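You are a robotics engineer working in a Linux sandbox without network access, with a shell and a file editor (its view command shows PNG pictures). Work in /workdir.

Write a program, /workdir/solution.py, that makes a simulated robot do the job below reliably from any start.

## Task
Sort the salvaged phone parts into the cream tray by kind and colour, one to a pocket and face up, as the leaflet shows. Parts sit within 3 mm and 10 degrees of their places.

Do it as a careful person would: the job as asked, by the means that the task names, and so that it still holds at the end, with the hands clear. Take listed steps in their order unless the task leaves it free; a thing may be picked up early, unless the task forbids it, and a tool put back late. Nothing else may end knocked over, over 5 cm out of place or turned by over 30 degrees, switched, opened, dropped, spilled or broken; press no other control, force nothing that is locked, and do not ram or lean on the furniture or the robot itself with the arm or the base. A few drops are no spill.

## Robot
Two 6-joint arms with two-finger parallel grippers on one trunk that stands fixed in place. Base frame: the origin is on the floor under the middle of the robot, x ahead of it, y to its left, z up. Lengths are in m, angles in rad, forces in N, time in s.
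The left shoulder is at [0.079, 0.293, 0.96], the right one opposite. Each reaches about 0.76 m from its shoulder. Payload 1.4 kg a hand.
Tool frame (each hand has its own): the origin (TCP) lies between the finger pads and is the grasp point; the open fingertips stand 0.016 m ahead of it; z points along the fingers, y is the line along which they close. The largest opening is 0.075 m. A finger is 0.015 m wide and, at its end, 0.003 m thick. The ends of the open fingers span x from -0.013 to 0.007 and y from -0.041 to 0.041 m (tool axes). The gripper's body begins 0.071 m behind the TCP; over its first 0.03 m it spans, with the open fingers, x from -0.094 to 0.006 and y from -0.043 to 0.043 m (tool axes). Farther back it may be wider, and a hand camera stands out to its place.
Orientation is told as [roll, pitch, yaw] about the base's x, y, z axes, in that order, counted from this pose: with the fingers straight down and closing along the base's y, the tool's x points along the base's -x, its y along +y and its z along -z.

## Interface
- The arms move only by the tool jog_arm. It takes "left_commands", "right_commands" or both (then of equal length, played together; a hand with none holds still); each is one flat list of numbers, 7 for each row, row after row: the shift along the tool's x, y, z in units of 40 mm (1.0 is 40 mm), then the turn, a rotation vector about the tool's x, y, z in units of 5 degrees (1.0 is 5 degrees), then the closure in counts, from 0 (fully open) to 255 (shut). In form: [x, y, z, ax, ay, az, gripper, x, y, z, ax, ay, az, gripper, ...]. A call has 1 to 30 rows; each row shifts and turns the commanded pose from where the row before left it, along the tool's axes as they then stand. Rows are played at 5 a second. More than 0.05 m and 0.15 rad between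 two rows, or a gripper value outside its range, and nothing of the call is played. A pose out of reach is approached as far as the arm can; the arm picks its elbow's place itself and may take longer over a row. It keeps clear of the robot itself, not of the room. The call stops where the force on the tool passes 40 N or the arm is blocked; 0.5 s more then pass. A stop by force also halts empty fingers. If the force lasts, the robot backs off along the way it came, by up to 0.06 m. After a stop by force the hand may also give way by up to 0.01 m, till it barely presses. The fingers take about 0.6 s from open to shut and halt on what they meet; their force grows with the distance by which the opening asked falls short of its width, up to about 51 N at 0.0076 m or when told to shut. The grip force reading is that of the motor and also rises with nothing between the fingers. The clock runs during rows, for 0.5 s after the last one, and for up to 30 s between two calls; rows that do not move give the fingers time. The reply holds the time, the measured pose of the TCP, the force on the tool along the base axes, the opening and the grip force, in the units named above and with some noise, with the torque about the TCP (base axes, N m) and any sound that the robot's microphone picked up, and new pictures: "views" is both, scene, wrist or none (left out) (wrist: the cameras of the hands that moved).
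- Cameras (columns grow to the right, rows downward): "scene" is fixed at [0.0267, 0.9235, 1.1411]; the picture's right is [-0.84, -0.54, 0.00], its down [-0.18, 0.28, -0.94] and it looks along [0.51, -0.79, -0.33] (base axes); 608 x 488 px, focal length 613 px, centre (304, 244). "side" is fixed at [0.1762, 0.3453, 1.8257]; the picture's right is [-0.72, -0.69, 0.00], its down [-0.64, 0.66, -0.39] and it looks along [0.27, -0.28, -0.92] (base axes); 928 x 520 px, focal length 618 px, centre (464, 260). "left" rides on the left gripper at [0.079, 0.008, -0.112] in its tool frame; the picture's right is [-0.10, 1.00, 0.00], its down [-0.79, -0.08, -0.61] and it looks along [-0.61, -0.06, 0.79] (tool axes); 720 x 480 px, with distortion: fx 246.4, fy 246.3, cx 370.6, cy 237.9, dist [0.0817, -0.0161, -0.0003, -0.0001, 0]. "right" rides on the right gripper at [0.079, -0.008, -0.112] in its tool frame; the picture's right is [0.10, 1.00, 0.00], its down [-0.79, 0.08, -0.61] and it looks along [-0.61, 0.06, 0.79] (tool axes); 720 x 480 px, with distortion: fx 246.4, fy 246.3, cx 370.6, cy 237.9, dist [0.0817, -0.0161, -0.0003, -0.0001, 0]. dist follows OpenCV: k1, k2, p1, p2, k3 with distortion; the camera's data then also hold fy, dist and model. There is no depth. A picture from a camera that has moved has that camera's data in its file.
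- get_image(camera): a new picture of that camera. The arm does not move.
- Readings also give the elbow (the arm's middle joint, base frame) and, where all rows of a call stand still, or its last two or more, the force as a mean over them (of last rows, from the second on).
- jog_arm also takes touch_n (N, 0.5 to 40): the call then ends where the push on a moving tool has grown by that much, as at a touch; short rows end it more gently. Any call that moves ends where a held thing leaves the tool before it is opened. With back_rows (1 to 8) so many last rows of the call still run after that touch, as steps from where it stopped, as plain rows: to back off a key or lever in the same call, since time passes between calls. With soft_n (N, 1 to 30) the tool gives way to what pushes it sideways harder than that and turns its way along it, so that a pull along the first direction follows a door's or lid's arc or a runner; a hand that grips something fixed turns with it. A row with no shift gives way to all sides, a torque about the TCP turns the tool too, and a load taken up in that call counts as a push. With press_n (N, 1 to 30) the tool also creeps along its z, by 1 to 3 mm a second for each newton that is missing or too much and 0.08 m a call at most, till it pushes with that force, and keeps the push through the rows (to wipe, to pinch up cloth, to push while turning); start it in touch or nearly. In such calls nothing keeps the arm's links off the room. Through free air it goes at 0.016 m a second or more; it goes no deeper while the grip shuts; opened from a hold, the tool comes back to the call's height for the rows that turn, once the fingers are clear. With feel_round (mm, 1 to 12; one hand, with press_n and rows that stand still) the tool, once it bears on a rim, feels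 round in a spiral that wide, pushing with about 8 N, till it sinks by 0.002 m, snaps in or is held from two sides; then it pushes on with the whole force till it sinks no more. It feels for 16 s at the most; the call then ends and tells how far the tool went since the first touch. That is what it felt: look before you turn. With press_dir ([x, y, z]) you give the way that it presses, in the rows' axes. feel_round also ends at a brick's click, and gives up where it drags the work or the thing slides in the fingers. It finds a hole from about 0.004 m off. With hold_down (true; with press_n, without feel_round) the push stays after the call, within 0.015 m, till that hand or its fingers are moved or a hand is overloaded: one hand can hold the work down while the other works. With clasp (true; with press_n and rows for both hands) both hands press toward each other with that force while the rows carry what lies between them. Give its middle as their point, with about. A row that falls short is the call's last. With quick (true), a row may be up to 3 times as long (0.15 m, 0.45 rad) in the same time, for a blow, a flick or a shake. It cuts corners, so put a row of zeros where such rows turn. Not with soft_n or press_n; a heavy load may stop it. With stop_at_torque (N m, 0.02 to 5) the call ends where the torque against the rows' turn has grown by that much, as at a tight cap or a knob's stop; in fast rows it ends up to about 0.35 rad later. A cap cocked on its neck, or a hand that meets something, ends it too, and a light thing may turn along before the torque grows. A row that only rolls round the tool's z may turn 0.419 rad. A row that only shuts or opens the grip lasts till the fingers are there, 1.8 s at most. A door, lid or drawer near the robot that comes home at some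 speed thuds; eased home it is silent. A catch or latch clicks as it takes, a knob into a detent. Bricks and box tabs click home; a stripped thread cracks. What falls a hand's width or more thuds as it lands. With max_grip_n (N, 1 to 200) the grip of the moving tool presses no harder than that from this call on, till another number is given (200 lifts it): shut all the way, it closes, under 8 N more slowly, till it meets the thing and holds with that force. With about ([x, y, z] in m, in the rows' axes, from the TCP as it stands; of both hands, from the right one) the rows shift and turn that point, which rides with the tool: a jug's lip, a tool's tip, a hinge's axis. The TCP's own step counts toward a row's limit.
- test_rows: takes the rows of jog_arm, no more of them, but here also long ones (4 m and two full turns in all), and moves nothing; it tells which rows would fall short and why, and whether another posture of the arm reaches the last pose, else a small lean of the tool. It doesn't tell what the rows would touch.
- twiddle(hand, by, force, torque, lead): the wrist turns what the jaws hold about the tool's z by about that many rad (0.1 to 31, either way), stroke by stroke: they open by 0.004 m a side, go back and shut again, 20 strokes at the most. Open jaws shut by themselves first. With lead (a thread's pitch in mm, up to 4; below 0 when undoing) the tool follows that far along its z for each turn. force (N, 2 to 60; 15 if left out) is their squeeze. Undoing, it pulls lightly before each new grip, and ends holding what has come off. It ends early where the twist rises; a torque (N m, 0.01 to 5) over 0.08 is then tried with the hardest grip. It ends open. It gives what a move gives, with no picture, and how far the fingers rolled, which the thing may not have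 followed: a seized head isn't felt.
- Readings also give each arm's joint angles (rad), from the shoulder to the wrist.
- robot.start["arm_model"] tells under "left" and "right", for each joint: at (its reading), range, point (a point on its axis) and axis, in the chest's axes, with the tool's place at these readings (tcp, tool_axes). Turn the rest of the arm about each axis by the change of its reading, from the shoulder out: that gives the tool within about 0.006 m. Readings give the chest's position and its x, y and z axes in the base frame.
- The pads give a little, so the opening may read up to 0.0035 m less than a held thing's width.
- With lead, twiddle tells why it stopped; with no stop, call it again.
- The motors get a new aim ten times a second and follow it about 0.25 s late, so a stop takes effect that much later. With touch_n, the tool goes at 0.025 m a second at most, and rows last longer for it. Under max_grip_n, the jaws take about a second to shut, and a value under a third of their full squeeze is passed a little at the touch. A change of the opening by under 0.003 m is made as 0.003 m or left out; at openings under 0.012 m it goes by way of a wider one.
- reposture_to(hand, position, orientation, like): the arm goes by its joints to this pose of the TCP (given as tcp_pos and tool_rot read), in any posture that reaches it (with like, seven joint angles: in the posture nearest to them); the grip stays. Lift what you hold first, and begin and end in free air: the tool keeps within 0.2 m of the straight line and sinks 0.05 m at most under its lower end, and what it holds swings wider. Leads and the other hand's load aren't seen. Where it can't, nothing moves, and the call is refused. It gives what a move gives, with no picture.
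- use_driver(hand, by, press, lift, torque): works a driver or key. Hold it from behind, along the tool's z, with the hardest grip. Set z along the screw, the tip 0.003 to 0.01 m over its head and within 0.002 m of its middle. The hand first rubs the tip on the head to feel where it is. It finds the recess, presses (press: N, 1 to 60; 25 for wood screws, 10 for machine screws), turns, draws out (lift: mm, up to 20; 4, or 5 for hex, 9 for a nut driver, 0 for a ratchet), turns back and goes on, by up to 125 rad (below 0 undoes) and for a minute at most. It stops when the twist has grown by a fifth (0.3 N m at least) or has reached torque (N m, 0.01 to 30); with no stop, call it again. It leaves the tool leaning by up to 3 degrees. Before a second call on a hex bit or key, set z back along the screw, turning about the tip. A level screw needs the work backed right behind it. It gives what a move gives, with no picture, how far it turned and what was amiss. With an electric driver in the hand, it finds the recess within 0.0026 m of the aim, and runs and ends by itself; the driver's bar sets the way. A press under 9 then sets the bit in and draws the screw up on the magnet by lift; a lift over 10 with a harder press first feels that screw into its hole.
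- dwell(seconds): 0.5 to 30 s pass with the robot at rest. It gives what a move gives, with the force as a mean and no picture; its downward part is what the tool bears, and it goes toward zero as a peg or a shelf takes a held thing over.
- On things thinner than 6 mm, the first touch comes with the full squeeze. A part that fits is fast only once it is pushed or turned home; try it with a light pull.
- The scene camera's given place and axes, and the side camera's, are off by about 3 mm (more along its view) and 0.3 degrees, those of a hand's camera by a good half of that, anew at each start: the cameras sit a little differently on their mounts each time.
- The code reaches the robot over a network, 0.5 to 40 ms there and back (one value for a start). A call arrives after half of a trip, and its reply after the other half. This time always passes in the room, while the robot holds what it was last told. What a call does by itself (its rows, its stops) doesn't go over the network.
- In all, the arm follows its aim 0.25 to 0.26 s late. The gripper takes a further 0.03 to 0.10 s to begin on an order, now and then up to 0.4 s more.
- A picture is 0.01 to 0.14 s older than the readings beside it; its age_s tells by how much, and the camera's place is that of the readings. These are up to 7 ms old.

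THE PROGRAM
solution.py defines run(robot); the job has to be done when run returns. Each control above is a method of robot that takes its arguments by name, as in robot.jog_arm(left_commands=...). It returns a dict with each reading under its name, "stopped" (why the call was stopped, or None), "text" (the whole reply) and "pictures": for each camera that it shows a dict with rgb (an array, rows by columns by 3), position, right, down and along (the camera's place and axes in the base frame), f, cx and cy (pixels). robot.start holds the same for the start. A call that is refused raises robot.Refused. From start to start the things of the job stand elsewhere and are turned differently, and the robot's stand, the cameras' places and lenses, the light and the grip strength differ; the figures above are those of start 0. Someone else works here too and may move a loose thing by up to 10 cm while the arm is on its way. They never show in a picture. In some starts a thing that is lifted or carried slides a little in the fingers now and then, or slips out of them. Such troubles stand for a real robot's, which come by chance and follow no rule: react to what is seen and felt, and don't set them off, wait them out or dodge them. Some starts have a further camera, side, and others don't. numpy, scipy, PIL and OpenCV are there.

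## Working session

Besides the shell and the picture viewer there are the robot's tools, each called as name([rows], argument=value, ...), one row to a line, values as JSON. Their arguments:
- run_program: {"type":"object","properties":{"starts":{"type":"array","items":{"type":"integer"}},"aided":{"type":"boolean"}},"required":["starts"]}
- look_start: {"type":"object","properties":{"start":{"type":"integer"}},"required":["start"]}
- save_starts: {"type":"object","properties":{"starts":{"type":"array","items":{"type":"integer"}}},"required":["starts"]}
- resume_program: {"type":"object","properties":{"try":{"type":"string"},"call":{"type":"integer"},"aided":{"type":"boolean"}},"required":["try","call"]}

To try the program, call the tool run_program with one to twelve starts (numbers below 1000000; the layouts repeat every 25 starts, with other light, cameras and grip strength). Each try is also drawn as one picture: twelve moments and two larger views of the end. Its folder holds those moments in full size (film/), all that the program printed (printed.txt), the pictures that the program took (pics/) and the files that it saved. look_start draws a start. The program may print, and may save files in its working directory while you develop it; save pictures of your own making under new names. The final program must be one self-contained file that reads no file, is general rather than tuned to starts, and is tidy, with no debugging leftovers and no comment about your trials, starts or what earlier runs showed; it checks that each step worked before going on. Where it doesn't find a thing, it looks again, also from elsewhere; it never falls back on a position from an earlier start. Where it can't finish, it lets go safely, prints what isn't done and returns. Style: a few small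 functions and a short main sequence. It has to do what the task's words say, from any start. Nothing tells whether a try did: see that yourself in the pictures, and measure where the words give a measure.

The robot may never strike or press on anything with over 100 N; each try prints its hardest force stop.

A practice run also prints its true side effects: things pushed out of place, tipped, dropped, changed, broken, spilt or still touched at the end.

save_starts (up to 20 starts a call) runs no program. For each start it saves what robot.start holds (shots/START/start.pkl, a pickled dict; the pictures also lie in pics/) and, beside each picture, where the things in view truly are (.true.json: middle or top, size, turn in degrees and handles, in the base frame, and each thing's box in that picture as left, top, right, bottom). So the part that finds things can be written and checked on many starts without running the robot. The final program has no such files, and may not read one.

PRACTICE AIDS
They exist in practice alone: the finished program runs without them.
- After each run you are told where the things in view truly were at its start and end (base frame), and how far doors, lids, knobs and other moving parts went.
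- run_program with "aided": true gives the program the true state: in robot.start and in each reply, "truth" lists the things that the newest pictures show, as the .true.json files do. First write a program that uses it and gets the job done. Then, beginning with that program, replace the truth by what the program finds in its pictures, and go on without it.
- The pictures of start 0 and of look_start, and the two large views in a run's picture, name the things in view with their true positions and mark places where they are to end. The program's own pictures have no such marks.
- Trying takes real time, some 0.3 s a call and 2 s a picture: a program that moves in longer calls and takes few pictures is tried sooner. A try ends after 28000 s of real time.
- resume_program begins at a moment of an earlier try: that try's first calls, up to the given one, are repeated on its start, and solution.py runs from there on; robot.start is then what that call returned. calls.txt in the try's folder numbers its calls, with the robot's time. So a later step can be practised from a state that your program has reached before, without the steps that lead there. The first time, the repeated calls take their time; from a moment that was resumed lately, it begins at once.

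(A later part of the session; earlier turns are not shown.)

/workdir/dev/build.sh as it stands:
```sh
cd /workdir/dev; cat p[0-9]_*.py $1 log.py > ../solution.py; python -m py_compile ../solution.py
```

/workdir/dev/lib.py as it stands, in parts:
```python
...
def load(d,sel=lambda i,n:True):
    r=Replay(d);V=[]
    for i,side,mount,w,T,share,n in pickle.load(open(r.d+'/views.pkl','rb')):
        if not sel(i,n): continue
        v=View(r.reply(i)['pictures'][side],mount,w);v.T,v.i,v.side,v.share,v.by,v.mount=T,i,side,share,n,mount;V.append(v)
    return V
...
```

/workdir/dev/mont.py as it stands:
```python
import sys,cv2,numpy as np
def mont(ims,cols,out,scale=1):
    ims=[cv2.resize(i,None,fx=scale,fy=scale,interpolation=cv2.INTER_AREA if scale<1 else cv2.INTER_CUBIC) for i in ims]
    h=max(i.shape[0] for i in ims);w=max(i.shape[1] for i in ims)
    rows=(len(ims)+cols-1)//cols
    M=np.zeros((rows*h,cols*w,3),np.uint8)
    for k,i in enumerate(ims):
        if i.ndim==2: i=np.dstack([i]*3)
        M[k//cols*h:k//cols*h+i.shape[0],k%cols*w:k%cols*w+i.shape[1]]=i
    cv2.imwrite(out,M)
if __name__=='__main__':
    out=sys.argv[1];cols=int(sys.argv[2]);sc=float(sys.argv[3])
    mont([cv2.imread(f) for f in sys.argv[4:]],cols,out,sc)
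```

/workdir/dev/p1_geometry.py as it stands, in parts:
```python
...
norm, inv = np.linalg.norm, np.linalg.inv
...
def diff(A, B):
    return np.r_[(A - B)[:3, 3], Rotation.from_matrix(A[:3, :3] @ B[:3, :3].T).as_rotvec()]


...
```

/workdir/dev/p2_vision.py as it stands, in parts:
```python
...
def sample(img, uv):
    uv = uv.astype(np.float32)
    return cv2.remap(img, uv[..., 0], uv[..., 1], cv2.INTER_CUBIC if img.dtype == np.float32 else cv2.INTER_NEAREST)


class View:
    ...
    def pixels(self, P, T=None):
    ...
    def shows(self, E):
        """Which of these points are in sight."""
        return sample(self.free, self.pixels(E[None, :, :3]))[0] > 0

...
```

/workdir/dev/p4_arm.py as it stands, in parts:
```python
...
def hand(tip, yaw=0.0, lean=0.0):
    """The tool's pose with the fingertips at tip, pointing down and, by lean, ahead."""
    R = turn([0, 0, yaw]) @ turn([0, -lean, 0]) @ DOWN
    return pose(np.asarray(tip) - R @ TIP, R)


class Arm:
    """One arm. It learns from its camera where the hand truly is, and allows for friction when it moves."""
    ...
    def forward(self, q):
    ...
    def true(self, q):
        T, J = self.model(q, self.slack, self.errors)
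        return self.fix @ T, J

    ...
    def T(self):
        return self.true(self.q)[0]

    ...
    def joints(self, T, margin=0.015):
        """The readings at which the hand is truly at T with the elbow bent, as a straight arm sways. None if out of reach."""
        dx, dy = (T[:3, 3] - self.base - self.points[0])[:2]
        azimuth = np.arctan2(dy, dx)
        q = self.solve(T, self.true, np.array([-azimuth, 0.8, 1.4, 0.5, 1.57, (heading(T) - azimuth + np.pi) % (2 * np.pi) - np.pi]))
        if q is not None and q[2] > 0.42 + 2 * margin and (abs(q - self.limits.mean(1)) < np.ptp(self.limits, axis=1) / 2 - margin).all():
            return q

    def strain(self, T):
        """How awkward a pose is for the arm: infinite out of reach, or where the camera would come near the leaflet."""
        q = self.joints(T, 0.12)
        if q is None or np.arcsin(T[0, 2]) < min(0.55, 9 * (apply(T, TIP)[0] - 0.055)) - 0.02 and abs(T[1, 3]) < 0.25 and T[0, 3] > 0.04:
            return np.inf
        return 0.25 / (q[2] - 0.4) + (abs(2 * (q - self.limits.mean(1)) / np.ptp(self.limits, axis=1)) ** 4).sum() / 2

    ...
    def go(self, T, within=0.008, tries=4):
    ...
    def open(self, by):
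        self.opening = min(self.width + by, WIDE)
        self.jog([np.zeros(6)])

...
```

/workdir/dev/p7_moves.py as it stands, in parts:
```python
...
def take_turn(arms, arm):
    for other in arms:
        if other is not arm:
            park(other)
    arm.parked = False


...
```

```bash
cd /workdir/dev; cat p7_moves.py log.py
```

```text
# ---------------------------------------------------------------- looking

def rise(arm):
    if apply(arm.T, TIP)[2] > HOVER - 0.008:
        return True
    if arm.joints(hovering(arm.T)) is None:
        return arm.step(np.array([0, -0.07, 0.02, 0, 0, 0]))
    return arm.go(hovering(arm.T))


def travel(arm, H):
    return rise(arm) and arm.go(hovering(H), 0.006)


def park(arm):
    if not arm.parked:
        rise(arm)
        arm.parked = arm.go(hand(arm.base + [0.3, 0.45 * arm.sign, 0.86]), 0.03)


def take_turn(arms, arm):
    for other in arms:
        if other is not arm:
            park(other)
    arm.parked = False


def observe(arm, scene):
    """A picture, placed by the tray if that is in sight. What the arm's errors can't explain is a shift of the tray."""
    view = arm.look()
    seen, share, H = arm.sight(view, scene.landmarks())
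    if share is not None and share < FOUND and view.T[2, 3] > 0.07:
        T = refind_tray(view, scene.tray, scene.dark_patches(), scene.landmarks())
        if T is not None:
            scene.move_tray(T)
            seen, share, H = arm.sight(view, scene.landmarks())
    view.placed = share is not None and share > FOUND
    if view.placed:
        if not arm.learn(view, seen, H):
            shift = flattened(arm.reckoned(view)) @ inv(flattened(seen))
            scene.move_tray(shift @ scene.tray)
            seen = shift @ seen
        arm.adopt(view, seen, H)
    return view


def track(part, view, scene, spread):
    """Updates a part's pose from a close picture. False if it isn't there. Colours are faint at a flat angle."""
    T, share = scene.locate(part, view, spread)
    colour = colour_of(part.kind, T, view)
    if colour == part.colour and share > 0.42 or share > 0.55 and (colour is None or view.steepness(T[:3, 3]) < 0.55):
        part.T, part.trust = T, share * 0.8
        return True
    return False


def calibrate(arm):
    """Finds the tray with this arm's camera, and so where the hand truly is."""
    for x, y, z in ((0.42, 0.05 + 0.08 * arm.sign, 0.93), (0.40, 0.05, 0.86), (0.36, 0.1 * arm.sign, 0.9), (0.46, 0.14 * arm.sign, 0.9)):
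        arm.go(hand(arm.base + [x, y, z], 0, 0.15), 0.02)
        view = arm.look()
        T = find_tray(view) if arm.find_fingers(view) else None
        if T is not None:
            view.T = inv(T) @ view.T
            seen, share, H = arm.sight(view, MARKS)
            if share and share > FOUND and arm.learn(view, seen, H):
                return True
    return False


def look_down(arm, scene, spots, yaw=0, height=0.06):
    """Pictures from over these spots on the table."""
    views = []
    for x, y in spots:
        H = min((hand([x, y, height], yaw, lean) for lean in LEANS), key=lambda H: arm.strain(H) + H[0, 2])
        if arm.strain(H) < np.inf and rise(arm):
            arm.opening = WIDE
            views += [observe(arm, scene)] if arm.go(H, 0.012) else []
    return views


def examine(arms, scene, T):
    """Looks closely at a place from three sides, and learns anew what lies there."""
    arm = arms[int(T[1, 3] < -0.04)]
    take_turn(arms, arm)
    views = [view for yaw in (0, 0.7, -0.7) for view in look_down(arm, scene, [T[:2, 3]], yaw, 0.04)]
    scene.forget(lambda part: gap(part.T, T) < 0.03)
    scene.examined.append(T)
    for view in views:
        scene.notice(view)


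def survey(arm, scene):
    """Looks over this arm's half of the table, each time from other places, for its mat and the parts."""
    shift, yaw = ((0, 0), (0.025, 0.6), (-0.025, -0.6))[scene.surveys % 3]
    rows = enumerate((0.03, 0.2, 0.36) if arm.sign > 0 else (-0.09, -0.26, -0.42))
    spots = [(x, y + shift) for k, y in rows for x in np.linspace(-0.15 - shift, 0.63 + arm.base[0] if k else 0.04, 4 if k else 3)[::(-1) ** k]]
    views = look_down(arm, scene, spots, yaw)
    mat = find_mat(views)
    if mat is not None:
        scene.mats[arm.side] = mat
        scene.draw_ground()
    for view in views:
        scene.notice(view)


def search_table(arms, scene):
    scene.forget(lambda part: True)
    for arm in sorted(arms, key=lambda arm: arm.parked):
        take_turn(arms, arm)
        survey(arm, scene)
    scene.surveys += 1


def check_tray(arms, scene):
    """Looks at each part in the tray again, and forgets those that aren't there."""
    views = []
    for arm in sorted(arms, key=lambda arm: arm.parked):
        take_turn(arms, arm)
        spots = [apply(scene.tray, np.array([x, y, 0]))[:2] for y in ((0.11, 0.02) if arm.sign > 0 else (-0.1,)) for x in (-0.07, 0.04)]
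        views += look_down(arm, scene, spots)
    for part in [part for part in scene.parts if scene.in_tray(part.T)]:
        clear = [view for view in views if view.placed and view.shows(placed(part.T, part.kind.edges)).mean() > 0.9]
        if not any(track(part, view, scene, 0.002) for view in sorted(clear, key=lambda view: gap(view.T, part.T))[:2]):
            scene.parts.remove(part)


# ---------------------------------------------------------------- moving parts

class Failed(Exception):
    pass


def need(condition, trouble):
    if not condition:
        raise Failed(trouble)


def holding(grip):
    return grip.arm.opening == 0 and abs(grip.arm.width - grip.width + 0.001) < 0.003


def in_hand(part, grip, view, guess):
    """The held part's pose in the tool's frame. It is looked for farther off if it seems to have slid."""
    view = copy(view)
    view.T, fits = grip.arm.mount, []
    for spread in (1, 4):
        sigma = np.array([0.001, 0.0005 / spread, 0.001, 0.015, 0.04, 0.015]) * spread
        fits.append(fit(part.edges, guess, [view], sigma, (5 * spread, 5, 3, 2, 1.5)))
    held, share, _ = fits[int(fits[1][1] > fits[0][1] + 0.1)]
    need(share > 0.35, 'it is not seen in the hand')
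    return held


def squared(held):
    """A part's pose in the tool's frame after the fingers have centred it and turned it square to their pads."""
    side = max((held[:3, i] * s for i in (0, 1) for s in (1, -1)), key=lambda axis: axis[1])
    return pose(held[:3, 3] * [1, 0, 1], turn(np.cross(side, [0, 1, 0])) @ held[:3, :3])


def pick(scene, part, grip):
    """Lifts a part and gives its pose in the hand."""
    arm = grip.arm
    _, H, lift, room = grip.around(part.T, scene.heights(part), scene.rooms(part.T))
    arm.opening = grip.width + 2 * room
    need(travel(arm, H), 'the hand did not get there')
    for close in (False, True):
        need(track(part, observe(arm, scene), scene, 0.002 if close else 0.004), 'it is not there')
        need(part in scene.loose(), 'it is in its pocket after all')
        error = part.T[2, 3] - scene.height(part.T[:3, 3])
        if abs(error) < 0.004 and part.T[2, 2] > 0.997 and not scene.in_tray(part.T):
            part.T, arm.fix = raised(part.T, -error), raised(arm.fix, -error)
        _, H, lift, _ = grip.around(part.T, scene.heights(part), [room])
        above, within = (0.003 * (lift > 0), 0.0003 + room / 4) if close else (0.01, 0.003)
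        need(arm.settle(raised(H, lift + above), within, 0.001 + above / 5), 'the hand did not settle')
    for _ in range(3 * (lift > 0)):
        arm.go(raised(H, lift - 0.002 * (part.kind is not MODULE)), tries=1)
        if arm.miss(H)[2] + lift > -0.001:
            break
    held = squared(inv(arm.T) @ part.T)
    arm.shut()
    need(holding(grip), 'the fingers missed it')
    part.trust = 0
    need(rise(arm), 'it slipped')
    return held


def place(scene, part, grip, held, goal):
    """Lets the held part go as low over its goal as the fingers can, and looks how it lies."""
    arm, exact = grip.arm, goal in scene.pockets
    for _ in range(3):
        H = grip.on(goal.T)
        need(travel(arm, H) and holding(grip), 'it did not get there')
        view = observe(arm, scene)
        if gap(grip.on(goal.T), H) < 0.01:
            break
    need(view.placed or not exact, 'the tray is not seen')
    held, R = in_hand(part, grip, view, held), grip.on(goal.T)[:3, :3]
    for above in (0.005, 0, 0, 0, 0):
        H = pose(goal.T[:3, 3] - R @ held[:3, 3], R)
        lowest = apply(H @ held, np.c_[part.outline() * MM, np.zeros(24)])[:, 2].min() - goal.T[2, 3]
        H = raised(H, max(0.002 - grip.headroom(scene.heights(part), H, 0.004), 0.0015 - lowest))
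        there = norm(arm.miss(H)[:2]) < (0.001 if exact else 0.005) and -0.0025 < arm.miss(H)[2] < (0.0012 if exact else 0.003)
        if there:
            break
        arm.settle(raised(H, above), 0.0006 + above / 5 if exact else 0.003, 0.0011 + above / 5)
        need(holding(grip), 'it slipped')
        if exact:
            observe(arm, scene)
    need(there, 'the hand did not settle')
    let_go(scene, part, arm, held)
    need(track(part, observe(arm, scene), scene, 0.002), 'it is not where it was put')


def let_go(scene, part, arm, held):
    part.T = flattened(arm.T @ held, scene.height((arm.T @ held)[:3, 3]))
    arm.open(0.007)
    rise(arm)


def put_down(scene, part, grip):
    """Sets down what the hand still holds, at a free place if it can get to one."""
    arm, heights = grip.arm, scene.heights(part)
    poses = [grip.on(T @ level([0, 0, 0], yaw)) for T in free_rests(heights)[:6] for yaw in np.radians(range(0, 360, 45))]
    H = min(poses, key=arm.strain, default=arm.T)
    if arm.strain(H) < np.inf:
        travel(arm, H)
    arm.settle(raised(arm.T, 0.003 - grip.headroom(heights, arm.T, 0.003)), 0.005, 0.002)
    let_go(scene, part, arm, inv(grip.on(np.eye(4))))


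def carry(arms, scene, part, pocket):
    """Takes a part one move toward its pocket, or aside. After a mishap it lets go safely and finds out where things are."""
    first, last, goal = plan(arms, scene, part, pocket if part.T[2, 2] > 0.95 else None)
    origin = part.T
    try:
        need(first, 'no grip reaches it')
        take_turn(arms, first.arm)
        place(scene, part, last, pick(scene, part, first), goal)
    except Failed as trouble:
        print(f'Trouble with a {part}: {trouble}.')
        if first and first.arm.opening == 0:
            put_down(scene, part, last) if part.trust == 0 and first.arm.width > 0.005 else first.arm.open(0.007)
        find_again(arms, scene, part)
    if not pocket:
        examine(arms, scene, origin)


def find_again(arms, scene, part):
    """Looks for a part where it was last, and failing that on the whole table."""
    if part in scene.loose():
        scene.parts.remove(part)
        known = list(scene.parts)
        examine(arms, scene, part.T)
        if not any(other.like(part) and other.trust > SURE and (other not in known and not any(map(other.hides, known)))
                   for other in scene.parts):
            search_table(arms, scene)


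def fill(arms, scene, pocket):
    part = None
    for _ in range(10):
        if scene.filling(pocket) or scene.surveys > 8:
            return
        if part not in scene.loose():
            alike = [part for part in scene.loose() if part.like(pocket)]
            part = min(alike, key=lambda part: gap(part.T, pocket.T) - 20 * min(part.trust, 0.33), default=None)
        if part and part.trust <= SURE:
            examine(arms, scene, part.T)
        elif other := scene.in_the_way(part, pocket) if part else pocket.kind is not MODULE and scene.cover():
            carry(arms, scene, other, None)
        elif part:
            carry(arms, scene, part, pocket)
        else:
            search_table(arms, scene)


def run(robot):
    scene, arms = Scene(), [Arm(robot, side) for side in ('left', 'right')]
    for arm in arms:
        take_turn(arms, arm)
        if not calibrate(arm):
            print('Not done: the tray was not found, so no part was sorted.')
            return
        survey(arm, scene)
    scene.surveys += 1
    for _ in range(3):
        for pocket in scene.pockets:
            fill(arms, scene, pocket)
        check_tray(arms, scene)
        empty = [str(pocket) for pocket in scene.pockets if not scene.filling(pocket)]
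        if not empty:
            break
    for arm in arms:
        park(arm)
    print(f'Not done: no {", ".join(empty)} in its pocket.' if empty else 'All parts are in their pockets.')


# ================================================================ development wrapper
import pickle, sys, time
np.set_printoptions(precision=1,suppress=True,linewidth=200)
class Recorder:
    def __init__(s,robot):
        s.r=robot;s.start=robot.start;s.Refused=robot.Refused;s.log=[];s.views=[];s.notes=open('notes.txt','w');s.scenes=[];s.locs=[];s.hands=[]
    def __getattr__(s,name):
        def call(**k):
            o=getattr(s.r,name)(**k)
            s.log.append((name,k,{**o,'pictures':{c:{a:b for a,b in p.items() if a!='rgb'} for c,p in o.get('pictures',{}).items()}}))
            if o['stopped']: note('   STOPPED',str(o['stopped'])[:150])
            elif 'sound' in o['text'] or 'heard' in o['text']: note('   SOUND',[l for l in o['text'].split('\n') if 'sound' in l or 'heard' in l])
            return o
        return call
    def save(s):
        pickle.dump((s.start,s.log),open('log.pkl','wb'))
        pickle.dump([(i,a.side,a.mount,w,v.T,getattr(v,'share',0),n) for i,a,w,v,n in s.views],open('views.pkl','wb'))
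        pickle.dump((s.locs,s.hands),open('locs.pkl','wb'));pickle.dump(s.scenes,open('scenes.pkl','wb'));s.notes.close()
REC=None
def note(*a): print(len(REC.log),*a,file=REC.notes,flush=True)
def mm(T,O=np.eye(4)): return diff(T,O)*1e3
def wrap(owner,name):
    def deco(f):
        g=globals() if owner is None else None
        old=g[name] if g else getattr(owner,name)
        new=lambda *a,**k:f(old,*a,**k)
        g.__setitem__(name,new) if g else setattr(owner,name,new)
    return deco
class Light: pass
@wrap(Arm,'look')
def _(old,a):
    r=REC
    for k,e in enumerate(r.views[:-30]):
        if isinstance(e[3],View): l=Light();l.T=e[3].T;l.share=getattr(e[3],'share',0);r.views[k]=(*e[:3],l,e[4])
    v=old(a);v.i=len(r.log)-1;v.share=None
    r.views.append((v.i,a,a.width,v,sys._getframe(3).f_code.co_name));return v
@wrap(Arm,'sight')
def _(old,a,v,L):
    o=old(a,v,L);v.share=o[1] and round(float(o[1]),2);v.jump='' if o[0] is None else mm(o[0],a.reckoned(v))[:3];return o
@wrap(Scene,'move_tray')
def _(old,s,T):
    note('TRAY MOVED',mm(T));old(s,T)
@wrap(None,'refind_tray')
def _(old,*a):
    t=time.time();o=old(*a);note('   refind',o is not None,'share',a[0].share,round(time.time()-t,1),'s view',a[0].i);return o
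@wrap(None,'observe')
def _(old,a,s):
    v=old(a,s)
    if sys._getframe(2).f_code.co_name=='place': note('   obs',v.share,v.jump)
    return v
@wrap(Arm,'settle')
def _(old,a,T,*p,**k):
    n=len(REC.log);o=old(a,T,*p,**k);note('   settle',o,len(REC.log)-n,-a.miss(T)*1e3);return o
@wrap(Arm,'go')
def _(old,a,T,*p,**k):
    o=old(a,T,*p,**k)
    if not o: note('   go failed',a.joints(T) is None,-a.miss(T)*1e3)
    return o
@wrap(Arm,'shut')
def _(old,a):
    old(a);note('   shut',round(a.width*1e3,1),'tip',apply(a.T,TIP)*1e3)
@wrap(None,'locate')
def _(old,part,v,*p):
    kind,T=part.kind,part.T;S,s=old(part,v,*p)
    if sys._getframe(3).f_code.co_name=='notice': return S,s
    REC.locs.append((v.i,kind.name,part.colour,T,p[1],S,s));note('   locate',kind.name,colour_of(kind,S,v),'share',round(s,2),'moved',mm(S,T)[[0,1,2,5]],'z',round(S[2,3]*1e3,1),'tilt',round(np.degrees(np.arccos(min(1,S[2,2]))),1),'| loc',v.share,v.jump,'view',v.i);return S,s
_fit=fit
@wrap(None,'fit')
def _(old,*a):
    global FITS
    FITS=FITS[-1:]+[old(*a)];return FITS[-1]
FITS=[]
@wrap(None,'in_hand')
def _(old,part,g,v,guess):
    REC.hands.append((v.i,part.kind.name,part.colour,guess))
    try: return old(part,g,v,guess)
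    finally: note('   in hand',mm(FITS[0][0],guess),round(FITS[0][1],2),'wide',mm(FITS[1][0],guess)[[0,2,4]],round(FITS[1][1],2),'view',v.i)
@wrap(None,'plan')
def _(old,arms,scene,part,goal):
    t=time.time();o=a,b,end=old(arms,scene,part,goal)
    note('PLAN',part,mm(part.T),round(part.trust,2),a and (a.arm.side,round(np.degrees(a.lean)),a.quarter,b.quarter),'to',end is not None and mm(end.T)[[0,1,5]],'s',round(time.time()-t,1))
    REC.scenes.append((len(REC.log),dict(scene.mats),scene.tray,[(p.kind.name,p.colour,p.T,p.trust) for p in scene.parts]));return o
@wrap(None,'let_go')
def _(old,scene,part,arm,held):
    T=arm.T@held;g=min(scene.pockets,key=lambda p:gap(p.T,T))
    if scene.in_tray(T): note('   RELEASE',part,mm(T,g.T),'tip z',round(apply(arm.T,TIP)[2]*1e3,1))
    old(scene,part,arm,held)
@wrap(None,'place')
def _(old,scene,part,grip,held,goal):
    old(scene,part,grip,held,goal);note('   LIES',part,mm(part.T,goal.T),scene.in_tray(goal.T) and ('seated' if part not in scene.loose() else 'NOT SEATED'))
@wrap(None,'need')
def _(old,c,t):
    if not c: note('FAILED',t)
    old(c,t)
@wrap(None,'survey')
def _(old,arm,scene):
    note('SURVEY',arm.side);old(arm,scene)
    note('   mats',{k:mm(T)[[0,1,5]] for k,T in scene.mats.items()})
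    for p in scene.loose():
        if p.T[1,3]*arm.sign>-.03 and p.trust>.15: note('   seen',p,mm(p.T),round(p.trust,2))
@wrap(None,'examine')
def _(old,arms,scene,T):
    note('EXAMINE',mm(T)[:3]);old(arms,scene,T)
    for p in scene.parts:
        if gap(p.T,T)<.04 or gap(p.T,T)<.12 and p.trust>SURE and p in scene.loose(): note('   there',p,mm(p.T),round(p.trust,2),p not in scene.loose())
@wrap(None,'check_tray')
def _(old,arms,scene):
    note('CHECK');old(arms,scene)
    for k in scene.pockets:
        p=min(scene.parts,key=lambda p:gap(p.T,k.T));note('   FINAL',k,p,mm(p.T,k.T),round(p.trust,2),p.fills(k))
    note('   base',[(a.side,a.base*1e3,a.errors[0]*1e3) for a in arms])
@wrap(None,'run')
def _(old,robot):
    global REC
    REC=Recorder(robot);t=time.time()
    try: old(REC)
    finally: note('END',round(time.time()-t),'s');REC.save()
```

```bash
cd /workdir; ls; ls runs 2>/dev/null | tail -20; cat dev/lib.py; cat dev/sm.sh dev/nt.sh; cat dev/k11.py; df -h . | tail -1; free -g
```

```text
__pycache__
dev
pics
runs
shots
solution.py
start0
010_start2
011_start2
012_start25
012_start26
013_start26
014_start26
015_start29
015_start35
015_start39
015_start43
015_start45
015_start47
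016_start26
017_start26
018_start26
019_start26
020_start26
021_start26
022_start35
022_start43
import pickle,glob,time,sys,os
from mont import mont
from replay import Replay
exec(''.join(open(f).read() for f in sorted(glob.glob('/workdir/dev/p[0-9]_*.py'))))
np.set_printoptions(precision=1,suppress=True,linewidth=200)
def load(d,sel=lambda i,n:True):
    r=Replay(d);V=[]
    for i,side,mount,w,T,share,n in pickle.load(open(r.d+'/views.pkl','rb')):
        if not sel(i,n): continue
        v=View(r.reply(i)['pictures'][side],mount,w);v.T,v.i,v.side,v.share,v.by,v.mount=T,i,side,share,n,mount;V.append(v)
    return V
def u8(im): return np.ascontiguousarray(np.clip(im[...,::-1],0,255).astype(np.uint8))
def stitch(V,z=.004,shape=(521,1021)):
    best=None
    for v in V:
        im,ok=v.from_above(np.array([0,0,z]),shape)
        xs,ys=((np.arange(n)-n//2)*MM for n in shape);D=v.T[:3,3]-np.stack(np.broadcast_arrays(xs[:,None],ys,z),-1)
        w=ok*D[...,2]/norm(D,axis=2)**3
        if best is None: best,out=w,im*ok[...,None]
        m=w>best;out[m]=im[m];best=np.maximum(best,w)
    return u8(out[::-1,::-1])
def draw(im,v,E,T,c=(0,255,0),s=1):
    P=E[:,:3].copy();facing=((apply(inv(T),v.T[:3,3])-P)*np.cross(E[:,3:6],[0,0,1])).sum(1)>0;P[:,2]-=facing*E[:,6]
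    for p in v.pixels(apply(T,P)): cv2.circle(im,tuple(((p+.5)*s-.5).round().astype(int)),0 if s<3 else 1,c,-1)
def crop(v,p,half=45,s=4,models=()):
    im=u8(cv2.resize(v.lens['rgb'],None,fx=s,fy=s,interpolation=cv2.INTER_CUBIC))
    for E,T,c in models: draw(im,v,E,T,c,s)
    c=v.pixels(np.asarray(p));return cv2.getRectSubPix(im,(2*half*s,)*2,(float(round(c[0]*s)),float(round(c[1]*s))))
KINDS={k.name:k for k in (BOARD,HOLDER,BEZEL,MODULE)}
def scene_at(d,i):
    sc=pickle.load(open(glob.glob('/workdir/runs/'+d)[0]+'/scenes.pkl','rb'))
    _,mats,tray,parts=[s for s in sc if s[0]<=i][-1];S=Scene();S.mats=mats;S.move_tray(tray);S.parts=[Part(KINDS[k],c,T,t) for k,c,T,t in parts];return S
def tilt(T): return round(float(np.degrees(np.arccos(min(1,T[2,2])))),1)
#!/bin/sh
# short summary
for d in /workdir/runs/$1; do echo "== $d"; grep "FAILED\|STOPPED\|SOUND\|NOT SEATED\|TRAY MOVED\|SURVEY\|EXAMINE\|CHECK\|END\|settle False\|go failed\|FINAL.*False" $d/notes.txt | sed 's/  */ /g; s/\[ /[/g' | cut -c1-110 | head -${2:-40}; done
#!/bin/sh
# usage: nt.sh run [from] [to]
grep -v "   seen\|settle True" /workdir/runs/$1/notes.txt | sed 's/  */ /g; s/\[ /[/g' | awk -v a=${2:-0} -v b=${3:-99999} '$1>=a && $1<=b' | cut -c1-150
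from lib import *
ims=[]
for d,ids in (('022_start35',(161,286,415,435,515,517,532,549)),('022_start43',(248,268,481,787,845,1411,1642,1699))):
    locs,hands=pickle.load(open('../runs/'+d+'/locs.pkl','rb'));L={l[0]:l for l in locs}
    for v in load(d,lambda i,n:i in ids):
        if v.i in L:
            _,k,c,T0,_,T,s=L[v.i];im=crop(v,T0[:3,3],42,4)
        else: im=crop(v,apply(v.T@inv(v.mount),np.array([0,0,.01])),42,4)
        cv2.putText(im,str(v.i),(3,14),0,.5,(255,255,255));ims.append(im)
mont(ims,4,'m1.png')
/dev/vda        252G  3.8G   78G   5% /
               total        used        free      shared  buff/cache   available
Mem:               3           0           3           0           0           3
Swap:              0           0           0
```

```bash
cd /workdir/dev; cat > l1.py <<'E'
from lib import *
G=np.stack(np.meshgrid(np.linspace(-.095,.095,30),np.linspace(-.15,.15,40),0),-1).reshape(-1,3)
for d in ('021_start26','022_start35','022_start43'):
    V=load(d,lambda i,n:i<400)
    print(d)
    for v in V:
        if v.share and v.share>.5:
            ok=v.shows(G)
            if ok.sum()>200:
                c=sample(v.img,v.pixels(G[None]))[0][ok]
                print('  ',v.i,v.side,v.by,ok.sum(),np.percentile(c,70,0),v.img.mean((0,1)),(v.T[:3,3]*1e3).round())
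E
python l1.py | awk 'NR%2==1 || /start/' | cut -c1-150 | head -80
```

```text
021_start26
   10 left _ 612 [200.7 180.3 156.2] [140.  137.  127.9] [-221.   40.  189.]
   14 left _ 754 [212.5 192.  167.2] [159.7 148.3 133.4] [-97.  37. 119.]
   18 left _ 712 [225.9 203.4 177.2] [158.5 153.8 142.3] [-88. 208. 167.]
   22 left _ 728 [199.  178.4 154.1] [149.4 144.6 134.3] [-223.  207.  191.]
   26 left _ 582 [210.5 189.7 164.7] [141.5 135.7 125.5] [-139.  368.  188.]
   36 right run 1024 [169.7 153.4 135.6] [122.  119.7 114.1] [-234.   44.  245.]
   40 right _ 1097 [169.7 153.7 136.1] [119.3 115.1 108.1] [-162.  -95.  168.]
   46 right _ 479 [180.1 163.6 144.2] [126.2 120.5 113.8] [-103. -264.  155.]
   50 right _ 750 [189.7 172.  152.9] [125.7 116.2 107.4] [-223. -263.  191.]
   54 right _ 299 [195.2 178.4 158.1] [122.9 122.3 116.3] [-160. -428.  176.]
   80 left _ 564 [173.2 155.8 134.7] [121.  109.4  96.5] [-166.  116.   73.]
   88 left _ 475 [233.7 211.  183.4] [173.2 161.5 145.3] [-48. 106.  80.]
   95 left _ 459 [216.3 195.3 169.5] [162.2 150.8 135.2] [-50. 102.  75.]
   108 right _ 798 [161.3 144.7 127.9] [139.1 132.1 123.3] [-309.  -16.   94.]
   118 left _ 668 [205.2 185.4 160.8] [155.1 146.2 133.6] [-300.   -9.  110.]
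   127 left _ 732 [218.3 196.3 170.1] [162.4 152.3 137.7] [-84. 102. 112.]
   135 left _ 702 [204.4 183.8 159. ] [151.4 142.  128.2] [-82. 105. 109.]
   157 left _ 1014 [217.5 195.6 169. ] [164.9 159.3 147.8] [-304.  135.   94.]
   176 left _ 926 [191.1 172.4 149.5] [145.6 132.6 117.4] [-262.  -89.  118.]
   191 left _ 584 [190.5 171.  148.3] [153.9 140.6 124.9] [-57.   6.  66.]
   201 left _ 565 [218.  196.  170.1] [169.2 155.3 138.5] [-59.   9.  79.]
   221 left _ 870 [189.4 170.3 147.5] [142.4 128.4 112.7] [-248.  -82.  135.]
   235 left _ 795 [194.6 173.7 150.5] [162.5 148.9 131.8] [-89.   6.  81.]
   241 left _ 783 [196.4 176.4 153.2] [154.3 142.2 126.7] [-88.  10. 101.]
   244 left _ 806 [205.8 184.5 159.9] [167.7 154.6 137.6] [-94.  19.  91.]
   257 left _ 773 [192.4 172.9 149.9] [154.5 142.3 126.9] [-91.   8.  93.]
   264 left _ 797 [191.8 171.5 148.5] [160.4 146.8 129.8] [-92.   4.  67.]
   269 left _ 432 [208.1 186.4 161.2] [148.7 147.7 139.5] [-106.  233.  119.]
   277 left _ 594 [195.1 175.4 151.9] [148.1 139.1 126.8] [-295.   -2.  124.]
   290 right _ 618 [140.3 126.1 109.9] [117.5 109.4 100.7] [-308.  -15.   69.]
   299 right _ 444 [163.9 148.2 130.6] [127.6 118.2 107.8] [ -51. -104.   73.]
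   307 right _ 438 [175.4 158.5 140.3] [133.7 125.6 115.3] [ -53. -106.   95.]
   324 left _ 640 [201.2 180.5 157.1] [174.9 161.8 144.2] [-102.  -93.   43.]
   331 left _ 631 [189.9 170.2 148. ] [163.9 152.3 136.5] [-105.  -96.   59.]
   334 left _ 836 [180.4 161.3 139.3] [135.2 121.5 106.6] [-241.   19.  190.]
   338 left _ 523 [175.1 156.8 134.9] [145.4 135.1 121.2] [-84. -19.  88.]
   344 left _ 592 [211.4 189.9 163.7] [154.4 149.1 137.7] [-151.  191.  193.]
   357 right _ 681 [165.9 150.1 132.2] [116.2 107.1  97.8] [-247. -121.  176.]
   361 right _ 936 [182.5 165.  146. ] [140.5 130.2 118.7] [ -70. -145.  117.]
   365 right _ 1078 [187.7 169.4 150.1] [126.7 126.5 122.6] [ -94. -303.  156.]
   373 right _ 481 [182.2 165.9 147.9] [114.4 102.6  95.4] [-145. -439.  189.]
   377 right _ 840 [175.4 160.6 144.5] [124.7 120.8 115.9] [ -29. -478.  109.]
   381 right _ 214 [149.2 134.5 117.5] [114.7 112.5 108.6] [-118. -241.   95.]
   390 right _ 953 [176.4 159.3 140.5] [140.6 130.5 119.5] [-130.  -68.   91.]
   396 right _ 991 [168.6 151.8 134.1] [133.7 125.4 115.5] [-128.  -70.  114.]
022_start35
   2 left run 1162 [215.4 197.8 175.7] [139.6 137.  129.1] [-202.  125.  320.]
   6 left _ 1028 [208.7 192.  169.5] [148.7 144.  133.3] [-165.   36.  165.]
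   12 left _ 658 [223.2 205.7 183.1] [145.1 143.9 135.6] [-99. 211. 154.]
   16 left _ 696 [201.5 184.5 162.9] [139.3 136.1 127.2] [-222.  209.  191.]
   20 left _ 581 [213.  196.5 173.9] [128.4 126.9 120. ] [-140.  370.  189.]
   28 right run 1165 [165.2 154.1 136.5] [120.5 122.3 118.1] [-214.  -38.  318.]
   32 right _ 1090 [155.8 145.5 130. ] [115.  114.9 108.7] [-163.  -95.  165.]
   38 right _ 477 [156.9 147.5 129.5] [114.7 114.2 109.4] [-108. -269.  156.]
   42 right _ 770 [189.4 177.8 159.2] [124.5 121.2 114.4] [-225. -270.  192.]
   46 right _ 315 [187.5 175.1 156. ] [113.9 119.3 115.3] [-166. -430.  177.]
   64 right _ 726 [178.9 167.2 149.7] [116.  108.7  98.8] [-165. -141.  103.]
   70 left _ 546 [183.6 168.3 148.8] [111.  102.8  92.6] [-157.  124.   81.]
   79 left _ 468 [217.6 200.4 177.3] [152.3 144.1 130.8] [-48. 107.  85.]
   97 left _ 437 [214.  197.  174.2] [151.4 142.7 129. ] [-47. 102.  77.]
   117 right _ 794 [180.  167.8 149.4] [130.  128.3 120.5] [-307.  -14.  103.]
   133 left _ 665 [224.3 206.1 182.3] [160.9 152.8 139.2] [-79. 105.  93.]
   141 left _ 675 [221.9 204.  180.3] [153.  146.  133.6] [-77. 105. 112.]
   165 left _ 617 [178.4 162.6 142.9] [127.4 116.7 103.7] [-233.  -50.  169.]
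   169 left _ 1023 [186.1 170.4 150. ] [130.8 121.8 109.7] [-268. -117.   88.]
   180 left _ 580 [199.2 182.5 160.8] [154.4 143.1 128.5] [-55.   8.  66.]
   187 left _ 506 [226.7 208.5 184.5] [163.5 153.5 138.7] [-53.   8.  89.]
   203 left _ 902 [175.7 160.6 141.5] [126.1 116.5 104.1] [-259.  -89.  124.]
   217 left _ 791 [187.4 171.1 150.6] [148.1 137.8 123.4] [-87.   5.  84.]
   226 left _ 793 [214.4 196.4 173.2] [160.8 150.4 135.5] [-89.   8. 101.]
   230 left _ 227 [246.7 226.8 201.3] [152.7 158.1 154.2] [-78. 256. 105.]
   242 left _ 656 [193.8 177.3 156. ] [140.  134.8 125.1] [-290.   -4.  125.]
   257 right _ 461 [159.8 148.4 130.9] [131.6 125.6 115. ] [ -54. -109.   71.]
   265 right _ 428 [167.6 156.4 138.8] [131.9 128.  118.1] [ -53. -108.   96.]
   281 left _ 642 [177.4 161.3 141. ] [158.8 148.7 133.9] [-101.  -93.   38.]
   286 left _ 594 [185.4 169.2 148.6] [159.1 149.9 136. ] [-103.  -94.   57.]
   293 right _ 1064 [170.9 160.2 142.8] [129.4 123.3 112.3] [ -56. -192.   96.]
   297 right _ 844 [152.4 141.9 125.7] [108.3 103.5  95.1] [-245. -122.  181.]
   301 right _ 953 [172.6 161.1 143. ] [134.8 128.5 116.8] [ -72. -147.  115.]
```

```bash
cd /workdir/dev; mkdir -p bak/v7; cp p[0-9]_*.py log.py bak/v7/; cat truth.py | head -20; python - <<'E'
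import json,glob,numpy as np
xs=[]
for d in sorted(glob.glob('/workdir/shots/*')):
    f=glob.glob(d+'/pics/*scene*.true.json')+glob.glob(d+'/*scene*.true.json')
    if not f: continue
    t=json.load(open(f[0]))
    if d.endswith('/0'): print(str(t)[:1200])
E
./nt.sh 022_start43 1500 1800 | head -60
```

```text
import json,glob
import numpy as np
def things(s):
    out={}
    for f in glob.glob(f'/workdir/shots/{s}/pics/*.true.json'):
        for t in json.load(open(f))['things']:
            out[(t['name'],tuple(t['centre']))]=t
    return list(out.values())
if __name__=='__main__':
  for s in range(25):
    T=things(s)
    import collections
    print(s,collections.Counter(t['name'] for t in T))
    if s<3:
        for t in sorted(T,key=lambda t:(t['name'],t['centre'])): print('   ',{k:v for k,v in t.items() if k!='box'})
    else:
        print('   ',[(t['centre'],t['yaw']) for t in T if t['name']=='camera module'])
{'time_s': 0.0, 'things': [{'name': 'charge port board', 'centre': [0.572, -0.245, 0.732], 'size': [0.044, 0.023, 0.003], 'yaw': 81.0, 'tilt': 0, 'foot_top_z': [0.73, 0.733], 'box': [374, 223, 390, 230]}, {'name': 'charge port board', 'centre': [0.637, -0.241, 0.732], 'size': [0.044, 0.023, 0.003], 'yaw': -103.0, 'tilt': 0, 'foot_top_z': [0.73, 0.733], 'box': [349, 220, 366, 226]}, {'name': 'charge port board', 'centre': [0.596, 0.468, 0.732], 'size': [0.044, 0.023, 0.003], 'yaw': 106.0, 'tilt': 0, 'foot_top_z': [0.73, 0.733], 'box': [106, 355, 135, 375]}, {'name': 'charge port board', 'centre': [0.658, 0.474, 0.732], 'size': [0.044, 0.023, 0.003], 'yaw': 106.0, 'tilt': 0, 'foot_top_z': [0.73, 0.733], 'box': [70, 344, 99, 363]}, {'name': 'charge port board', 'centre': [0.609, 0.378, 0.732], 'size': [0.044, 0.023, 0.003], 'yaw': -79.0, 'tilt': 0, 'foot_top_z':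 [0.73, 0.733], 'box': [156, 327, 181, 344]}, {'name': 'charge port board', 'centre': [0.473, 0.456, 0.732], 'size': [0.044, 0.023, 0.003], 'yaw': -91.0, 'tilt': 0, 'foot_top_z': [0.73, 0.733], 'box': [187, 380, 220, 402]}, {'name': 'dual sim holder', 'centre': [0.504, -0.156, 0.731], 'size': [0.036, 0.015, 0.002], 'yaw': -89.0
1502 locate board green share 0.8 moved [-0.5 -0.1 0.6 0.9] z -6.7 tilt 0.6 | loc 0.6 [0.9 0.3 -0.2] view 1501
1505 locate board black share 0.82 moved [-0.2 -0.2 0.5 3.1] z -6.5 tilt 0.6 | loc 0.52 [0.1 0.5 -1.2] view 1504
1505 FAILED it is not there
1505 EXAMINE [-170.1 -9.3 -7. ]
1513 there blue board [-167.9 64.3 -7.2 -3.1 9.7 1556.1] 0.8 False
1513 there green board [-169.9 -8.8 -7.2 5.3 -2.1 1583.9] 0.53 False
1513 PLAN green board [-169.9 -8.8 -7.2 5.3 -2.1 1583.9] 0.53 ('right', 27, 0, 0) to [47.8 0. 0. ] s 0.9
1516 locate board green share 0.82 moved [-0.2 -0.5 0.5 -4.8] z -6.6 tilt 0.4 | loc 0.59 [0.9 0.4 -0.3] view 1515
1518 locate board black share 0.81 moved [-0.3 -0.2 0.7 4.7] z -6.3 tilt 0.5 | loc 0.51 [0.5 0.6 0.1] view 1517
1518 FAILED it is not there
1518 EXAMINE [-170.1 -9.3 -7. ]
1526 there blue board [-167.9 64.3 -7.2 -3.1 9.7 1556.1] 0.8 False
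1526 there green board [-169.8 -8.8 -7.1 7.2 -0.9 1583.5] 0.54 False
1526 PLAN yellow holder [-142.9 353.8 3.4 -2.9 -1.5 -368.6] 0.71 ('left', 8, 0, 0) to [-42.5 -65.2 0. ] s 1.2
1528 locate holder yellow share 0.88 moved [1.7 -1.9 0.4 8.4] z 3.7 tilt 0.6 | loc 0.55 [1.2 0.5 1.9] view 1527
1531 locate holder yellow share 0.81 moved [-0.1 0.5 0.9 3.7] z 3.9 tilt 0.6 | loc 0.45 [1.3 0.1 1.4] view 1530
1534 shut 34.9 tip [-144.8 355.2 2.7]
1538 obs 0.57 [-0. 0.8 -0.5]
1538 in hand [1.6 0.2 1.2 -4.2 8.1 4.4] 0.24 wide [0.6 1.9 23.2] 0.36 view 1537
1541 obs 0.54 [-0.2 1.1 -0.8]
1547 obs 0.57 [-0.1 0.7 -0.7]
1547 RELEASE yellow holder [0.8 -0.7 6.2 73.5 15.4 -68.2] tip z 6.5
1550 obs 0.59 [0.1 1.6 -1.2]
1550 locate holder yellow share 0.39 moved [-1.4 0.9 0. 56.7] z 0.0 tilt 0.2 | loc 0.59 [0.1 1.6 -1.2] view 1549
1550 FAILED it is not where it was put
1550 EXAMINE [-41.6 -65.9 0. ]
1557 there red holder [-6.7 -64.4 0.2 -0.9 -10.4 12.8] 0.54 True
1557 there purple holder [-77.6 -65.1 0.2 -2.3 -5.5 20.1] 0.49 True
1557 there yellow holder [-43.1 -65. 0.2 5.4 -2.7 -12.4] 0.27 True
1557 there module [-78.2 -79.1 -0. -5.4 -0.2 2.8] 0.18 False
1557 CHECK
1570 locate board blue share 0.81 moved [0.1 -0. 0. 3.6] z -0.1 tilt 0.3 | loc 0.66 [-0. -0.3 1.5] view 1565
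1570 locate board green share 0.73 moved [-0.1 -0. 0.1 1.8] z -0.0 tilt 0.2 | loc 0.68 [-0.4 0.6 0.6] view 1569
1570 locate board black share 0.78 moved [0. -0. -0.1 -1.1] z -0.0 tilt 0.2 | loc 0.72 [-0.2 0. 1.6] view 1560
1570 locate holder red share 0.68 moved [-0. 0.1 -0. 1.3] z 0.2 tilt 0.5 | loc 0.72 [-0.2 0. 1.6] view 1560
1570 locate board black share 0.8 moved [-0. -0.1 -0. -3.5] z 0.1 tilt 0.3 | loc 0.72 [-0.2 0. 1.6] view 1560
1570 locate holder red share 0.62 moved [-0. -0. -0.1 -0.3] z 0.5 tilt 0.8 | loc 0.72 [-0.2 0. 1.6] view 1560
1570 locate holder yellow share 0.49 moved [0.1 -0. -0.2 -12.6] z 0.2 tilt 0.3 | loc 0.67 [0. 0.8 0.3] view 1558
1570 locate holder purple share 0.62 moved [-0. 0.1 0. 3.3] z 0.3 tilt 0.2 | loc 0.67 [0. 0.8 0.3] view 1558
1570 locate holder purple share 0.56 moved [-0. 0.2 -0.1 0.5] z 0.2 tilt 0.4 | loc 0.67 [0. 0.8 0.3] view 1558
1570 locate bezel black share 0.63 moved [0. 0.1 -0.2 10.7] z -0.3 tilt 0.5 | loc 0.66 [-0. -0.3 1.5] view 1565
1570 locate module black share 0.74 moved [-0.1 0.1 0.1 2.8] z -0.0 tilt 0.6 | loc 0.56 [0.7 -0.3 1. ] view 1563
1570 locate bezel black share 0.72 moved [0.1 -0. -0.2 11.5] z -0.2 tilt 0.9 | loc 0.58 [0.6 0.2 -0.2] view 1567
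1570 locate bezel black share 0.7 moved [-0. 0.1 0.1 2.5] z -0.0 tilt 0.5 | loc 0.68 [-0.4 0.6 0.6] view 1569
1570 locate module black share 0.7 moved [-0.1 0. 0. -19.2] z -0.1 tilt 0.3 | loc 0.66 [-0. -0.3 1.5] view 1565
1570 locate bezel black share 0.69 moved [-0.1 0.1 0.1 -13.2] z -0.0 tilt 0.6 | loc 0.58 [0.6 0.2 -0.2] view 1567
1570 locate module black share 0.67 moved [0. 0. -0.1 -3.5] z -0.1 tilt 0.7 | loc 0.56 [0.7 -0.3 1. ] view 1563
1570 locate module black share 0.63 moved [-0.9 0. 0. 127.2] z -0.1 tilt 0.1 | loc 0.66 [-0. -0.3 1.5] view 1565
1570 locate holder yellow share 0.56 moved [0.1 -0. -0.2 0.6] z -0.1 tilt 0.4 | loc 0.67 [0. 0.8 0.3] view 1558
1570 locate board black share 0.2 moved [-4.9 -0.4 9.8 130.3] z 6.1 tilt 9.9 | loc 0.56 [0.7 -0.3 1. ] view 1563
1570 locate board black share 0.16 moved [-2.6 -3. 10.2 123. ] z 6.5 tilt 14.6 | loc 0.58 [0.6 0.2 -0.2] view 1567
1570 locate module black share 0.33 moved [-0.2 -2.6 0.3 83.4] z 0.2 tilt 0.3 | loc 0.67 [0. 0.8 0.3] view 1558
1570 locate module black share 0.41 moved [-0.3 3.4 -0. 29.8] z -0.2 tilt 0.4 | loc 0.58 [0.6 0.2 -0.2] view 1567
1570 locate module None share 0.37 moved [-0.7 1.8 0.2 -86.5] z 0.1 tilt 0.2 | loc 0.67 [0. 0.8 0.3] view 1558
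1570 locate module black share 0.31 moved [-0.4 1.9 0.1 -135.7] z 0.1 tilt 0.1 | loc 0.58 [0.6 0.2 -0.2] view 1567
1570 FINAL blue board blue board [0.5 0.6 -0.1 0.1 -4.6 -25.6] 0.65 True
1570 FINAL blue board blue board [39.6 0.6 -0.1 0.1 -4.6 -25.6] 0.65 False
1570 FINAL green board green board [0.1 0.7 -0. 2.4 2.2 29.2] 0.58 True
1570 FINAL green board green board [39.2 0.7 -0. 2.4 2.2 29.2] 0.58 False
1570 FINAL black board black board [0.4 0.1 -0. 2. -2.1 -42.1] 0.62 True
```

```bash
cd /workdir/dev; cat > x_reach.py <<'E'

def run(robot):
    arms=[Arm(robot,s) for s in ('left','right')]
    out=[]
    for arm in arms:
        take_turn(arms,arm)
        arm.go(hand(arm.base+[0.38,0.15*arm.sign,0.80],0,0.1),0.01)
        A=arm.forward(arm.aim)[0]
        n=0
        for x,y,yaw,lean in product((0.22,0.26,0.30,0.34),(-0.15,-0.07,0,0.07,0.15,0.25,0.35),np.radians(range(-135,181,45)),np.radians([0,16,32])):
            if arm.side=='right' and (x!=0.26): continue
            H=hand(arm.base+[x,y*arm.sign,0.722],yaw*arm.sign,lean)
            s=arm.strain(H)
            if s+lean**2/2>2.0: continue
            q=arm.joints(H);B=arm.forward(q)[0]
            path=[arm.forward(p)[0] for p in np.linspace(arm.aim,q,7)]
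            steps=[diff(inv(a)@b,np.eye(4))/([0.04]*3+[np.radians(5)]*3) for a,b in zip(path,path[1:])]
            try: r=robot.test_rows(**{arm.side+'_commands':[float(v) for st in steps for v in (*st,0)]});t=r['text']
            except robot.Refused as e: t='REFUSED '+str(e)
            out.append((arm.side,x,y,round(np.degrees(yaw)),round(np.degrees(lean)),round(s,2),q,t))
    pickle.dump(out,open('reach.pkl','wb'))
    print(len(out));print(out[0][-1]);print(out[-1][-1])
E
sed -i 's/if o\[.stopped.\]: note/if o.get("stopped"): note/' log.py; sh build.sh x_reach.py
```

```text
(no output)
```

run_program(starts=[43])

```text
start 43: the program ran to its end; ended at 21 s after 133 calls; force stops 0; side effects: none; picture: runs/023_start43/film.png
truly, at the start (base frame, m): charge port board middle [0.571, -0.329, 0.732], turned 72.0 degrees; charge port board middle [0.636, -0.336, 0.732], turned -112.0 degrees; charge port board middle [0.469, 0.411, 0.732], turned 101.0 degrees; charge port board middle [0.532, 0.411, 0.732], turned 101.0 degrees; charge port board middle [0.474, 0.319, 0.732], turned -84.0 degrees; charge port board middle [0.346, 0.41, 0.732], turned -96.0 degrees; dual sim holder middle [0.519, -0.23, 0.731], turned -98.0 degrees; dual sim holder middle [0.586, -0.238, 0.731], turned 85.0 degrees; dual sim holder middle [0.51, -0.324, 0.731], turned 81.0 degrees; dual sim holder middle [0.288, 0.41, 0.731], turned -111.0 degrees; dual sim holder middle [0.648, -0.244, 0.731], turned -107.0 degrees; dual sim holder middle [0.53, 0.319, 0.731], turned 75.0 degrees; camera bezel middle [0.401, -0.219, 0.731], turned -114.0 degrees; camera module middle [0.302, 0.492, 0.724], turned 69.0 degrees; camera bezel middle [0.387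, -0.31, 0.731], turned -84.0 degrees; camera module middle [0.579, -0.244, 0.736], turned 61.0 degrees
truly, at the end (base frame, m): charge port board middle [0.571, -0.329, 0.732], turned 72.0 degrees; charge port board middle [0.636, -0.336, 0.732], turned -112.0 degrees; charge port board middle [0.469, 0.411, 0.732], turned 101.0 degrees; charge port board middle [0.532, 0.411, 0.732], turned 101.0 degrees; charge port board middle [0.474, 0.319, 0.732], turned -84.0 degrees; charge port board middle [0.346, 0.41, 0.732], turned -96.0 degrees; dual sim holder middle [0.519, -0.23, 0.731], turned -98.0 degrees; dual sim holder middle [0.586, -0.238, 0.731], turned 85.0 degrees; dual sim holder middle [0.51, -0.324, 0.731], turned 81.0 degrees; dual sim holder middle [0.288, 0.41, 0.731], turned -111.0 degrees; dual sim holder middle [0.648, -0.244, 0.731], turned -107.0 degrees; dual sim holder middle [0.53, 0.319, 0.731], turned 75.0 degrees; camera bezel middle [0.401, -0.219, 0.731], turned -114.0 degrees; camera module middle [0.302, 0.492, 0.724], turned 69.0 degrees; camera bezel middle [0.387, -0.31, 0.731], turned -84.0 degrees; camera module middle [0.579, -0.244, 0.736], turned 61.0 degrees
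129
left hand would fall short: row 5, 6 (row 5: the arm would meet the robot's body; short by 0.057 m and 0.087 rad; no clear posture reaches the last pose from here)
every row is in reach
```

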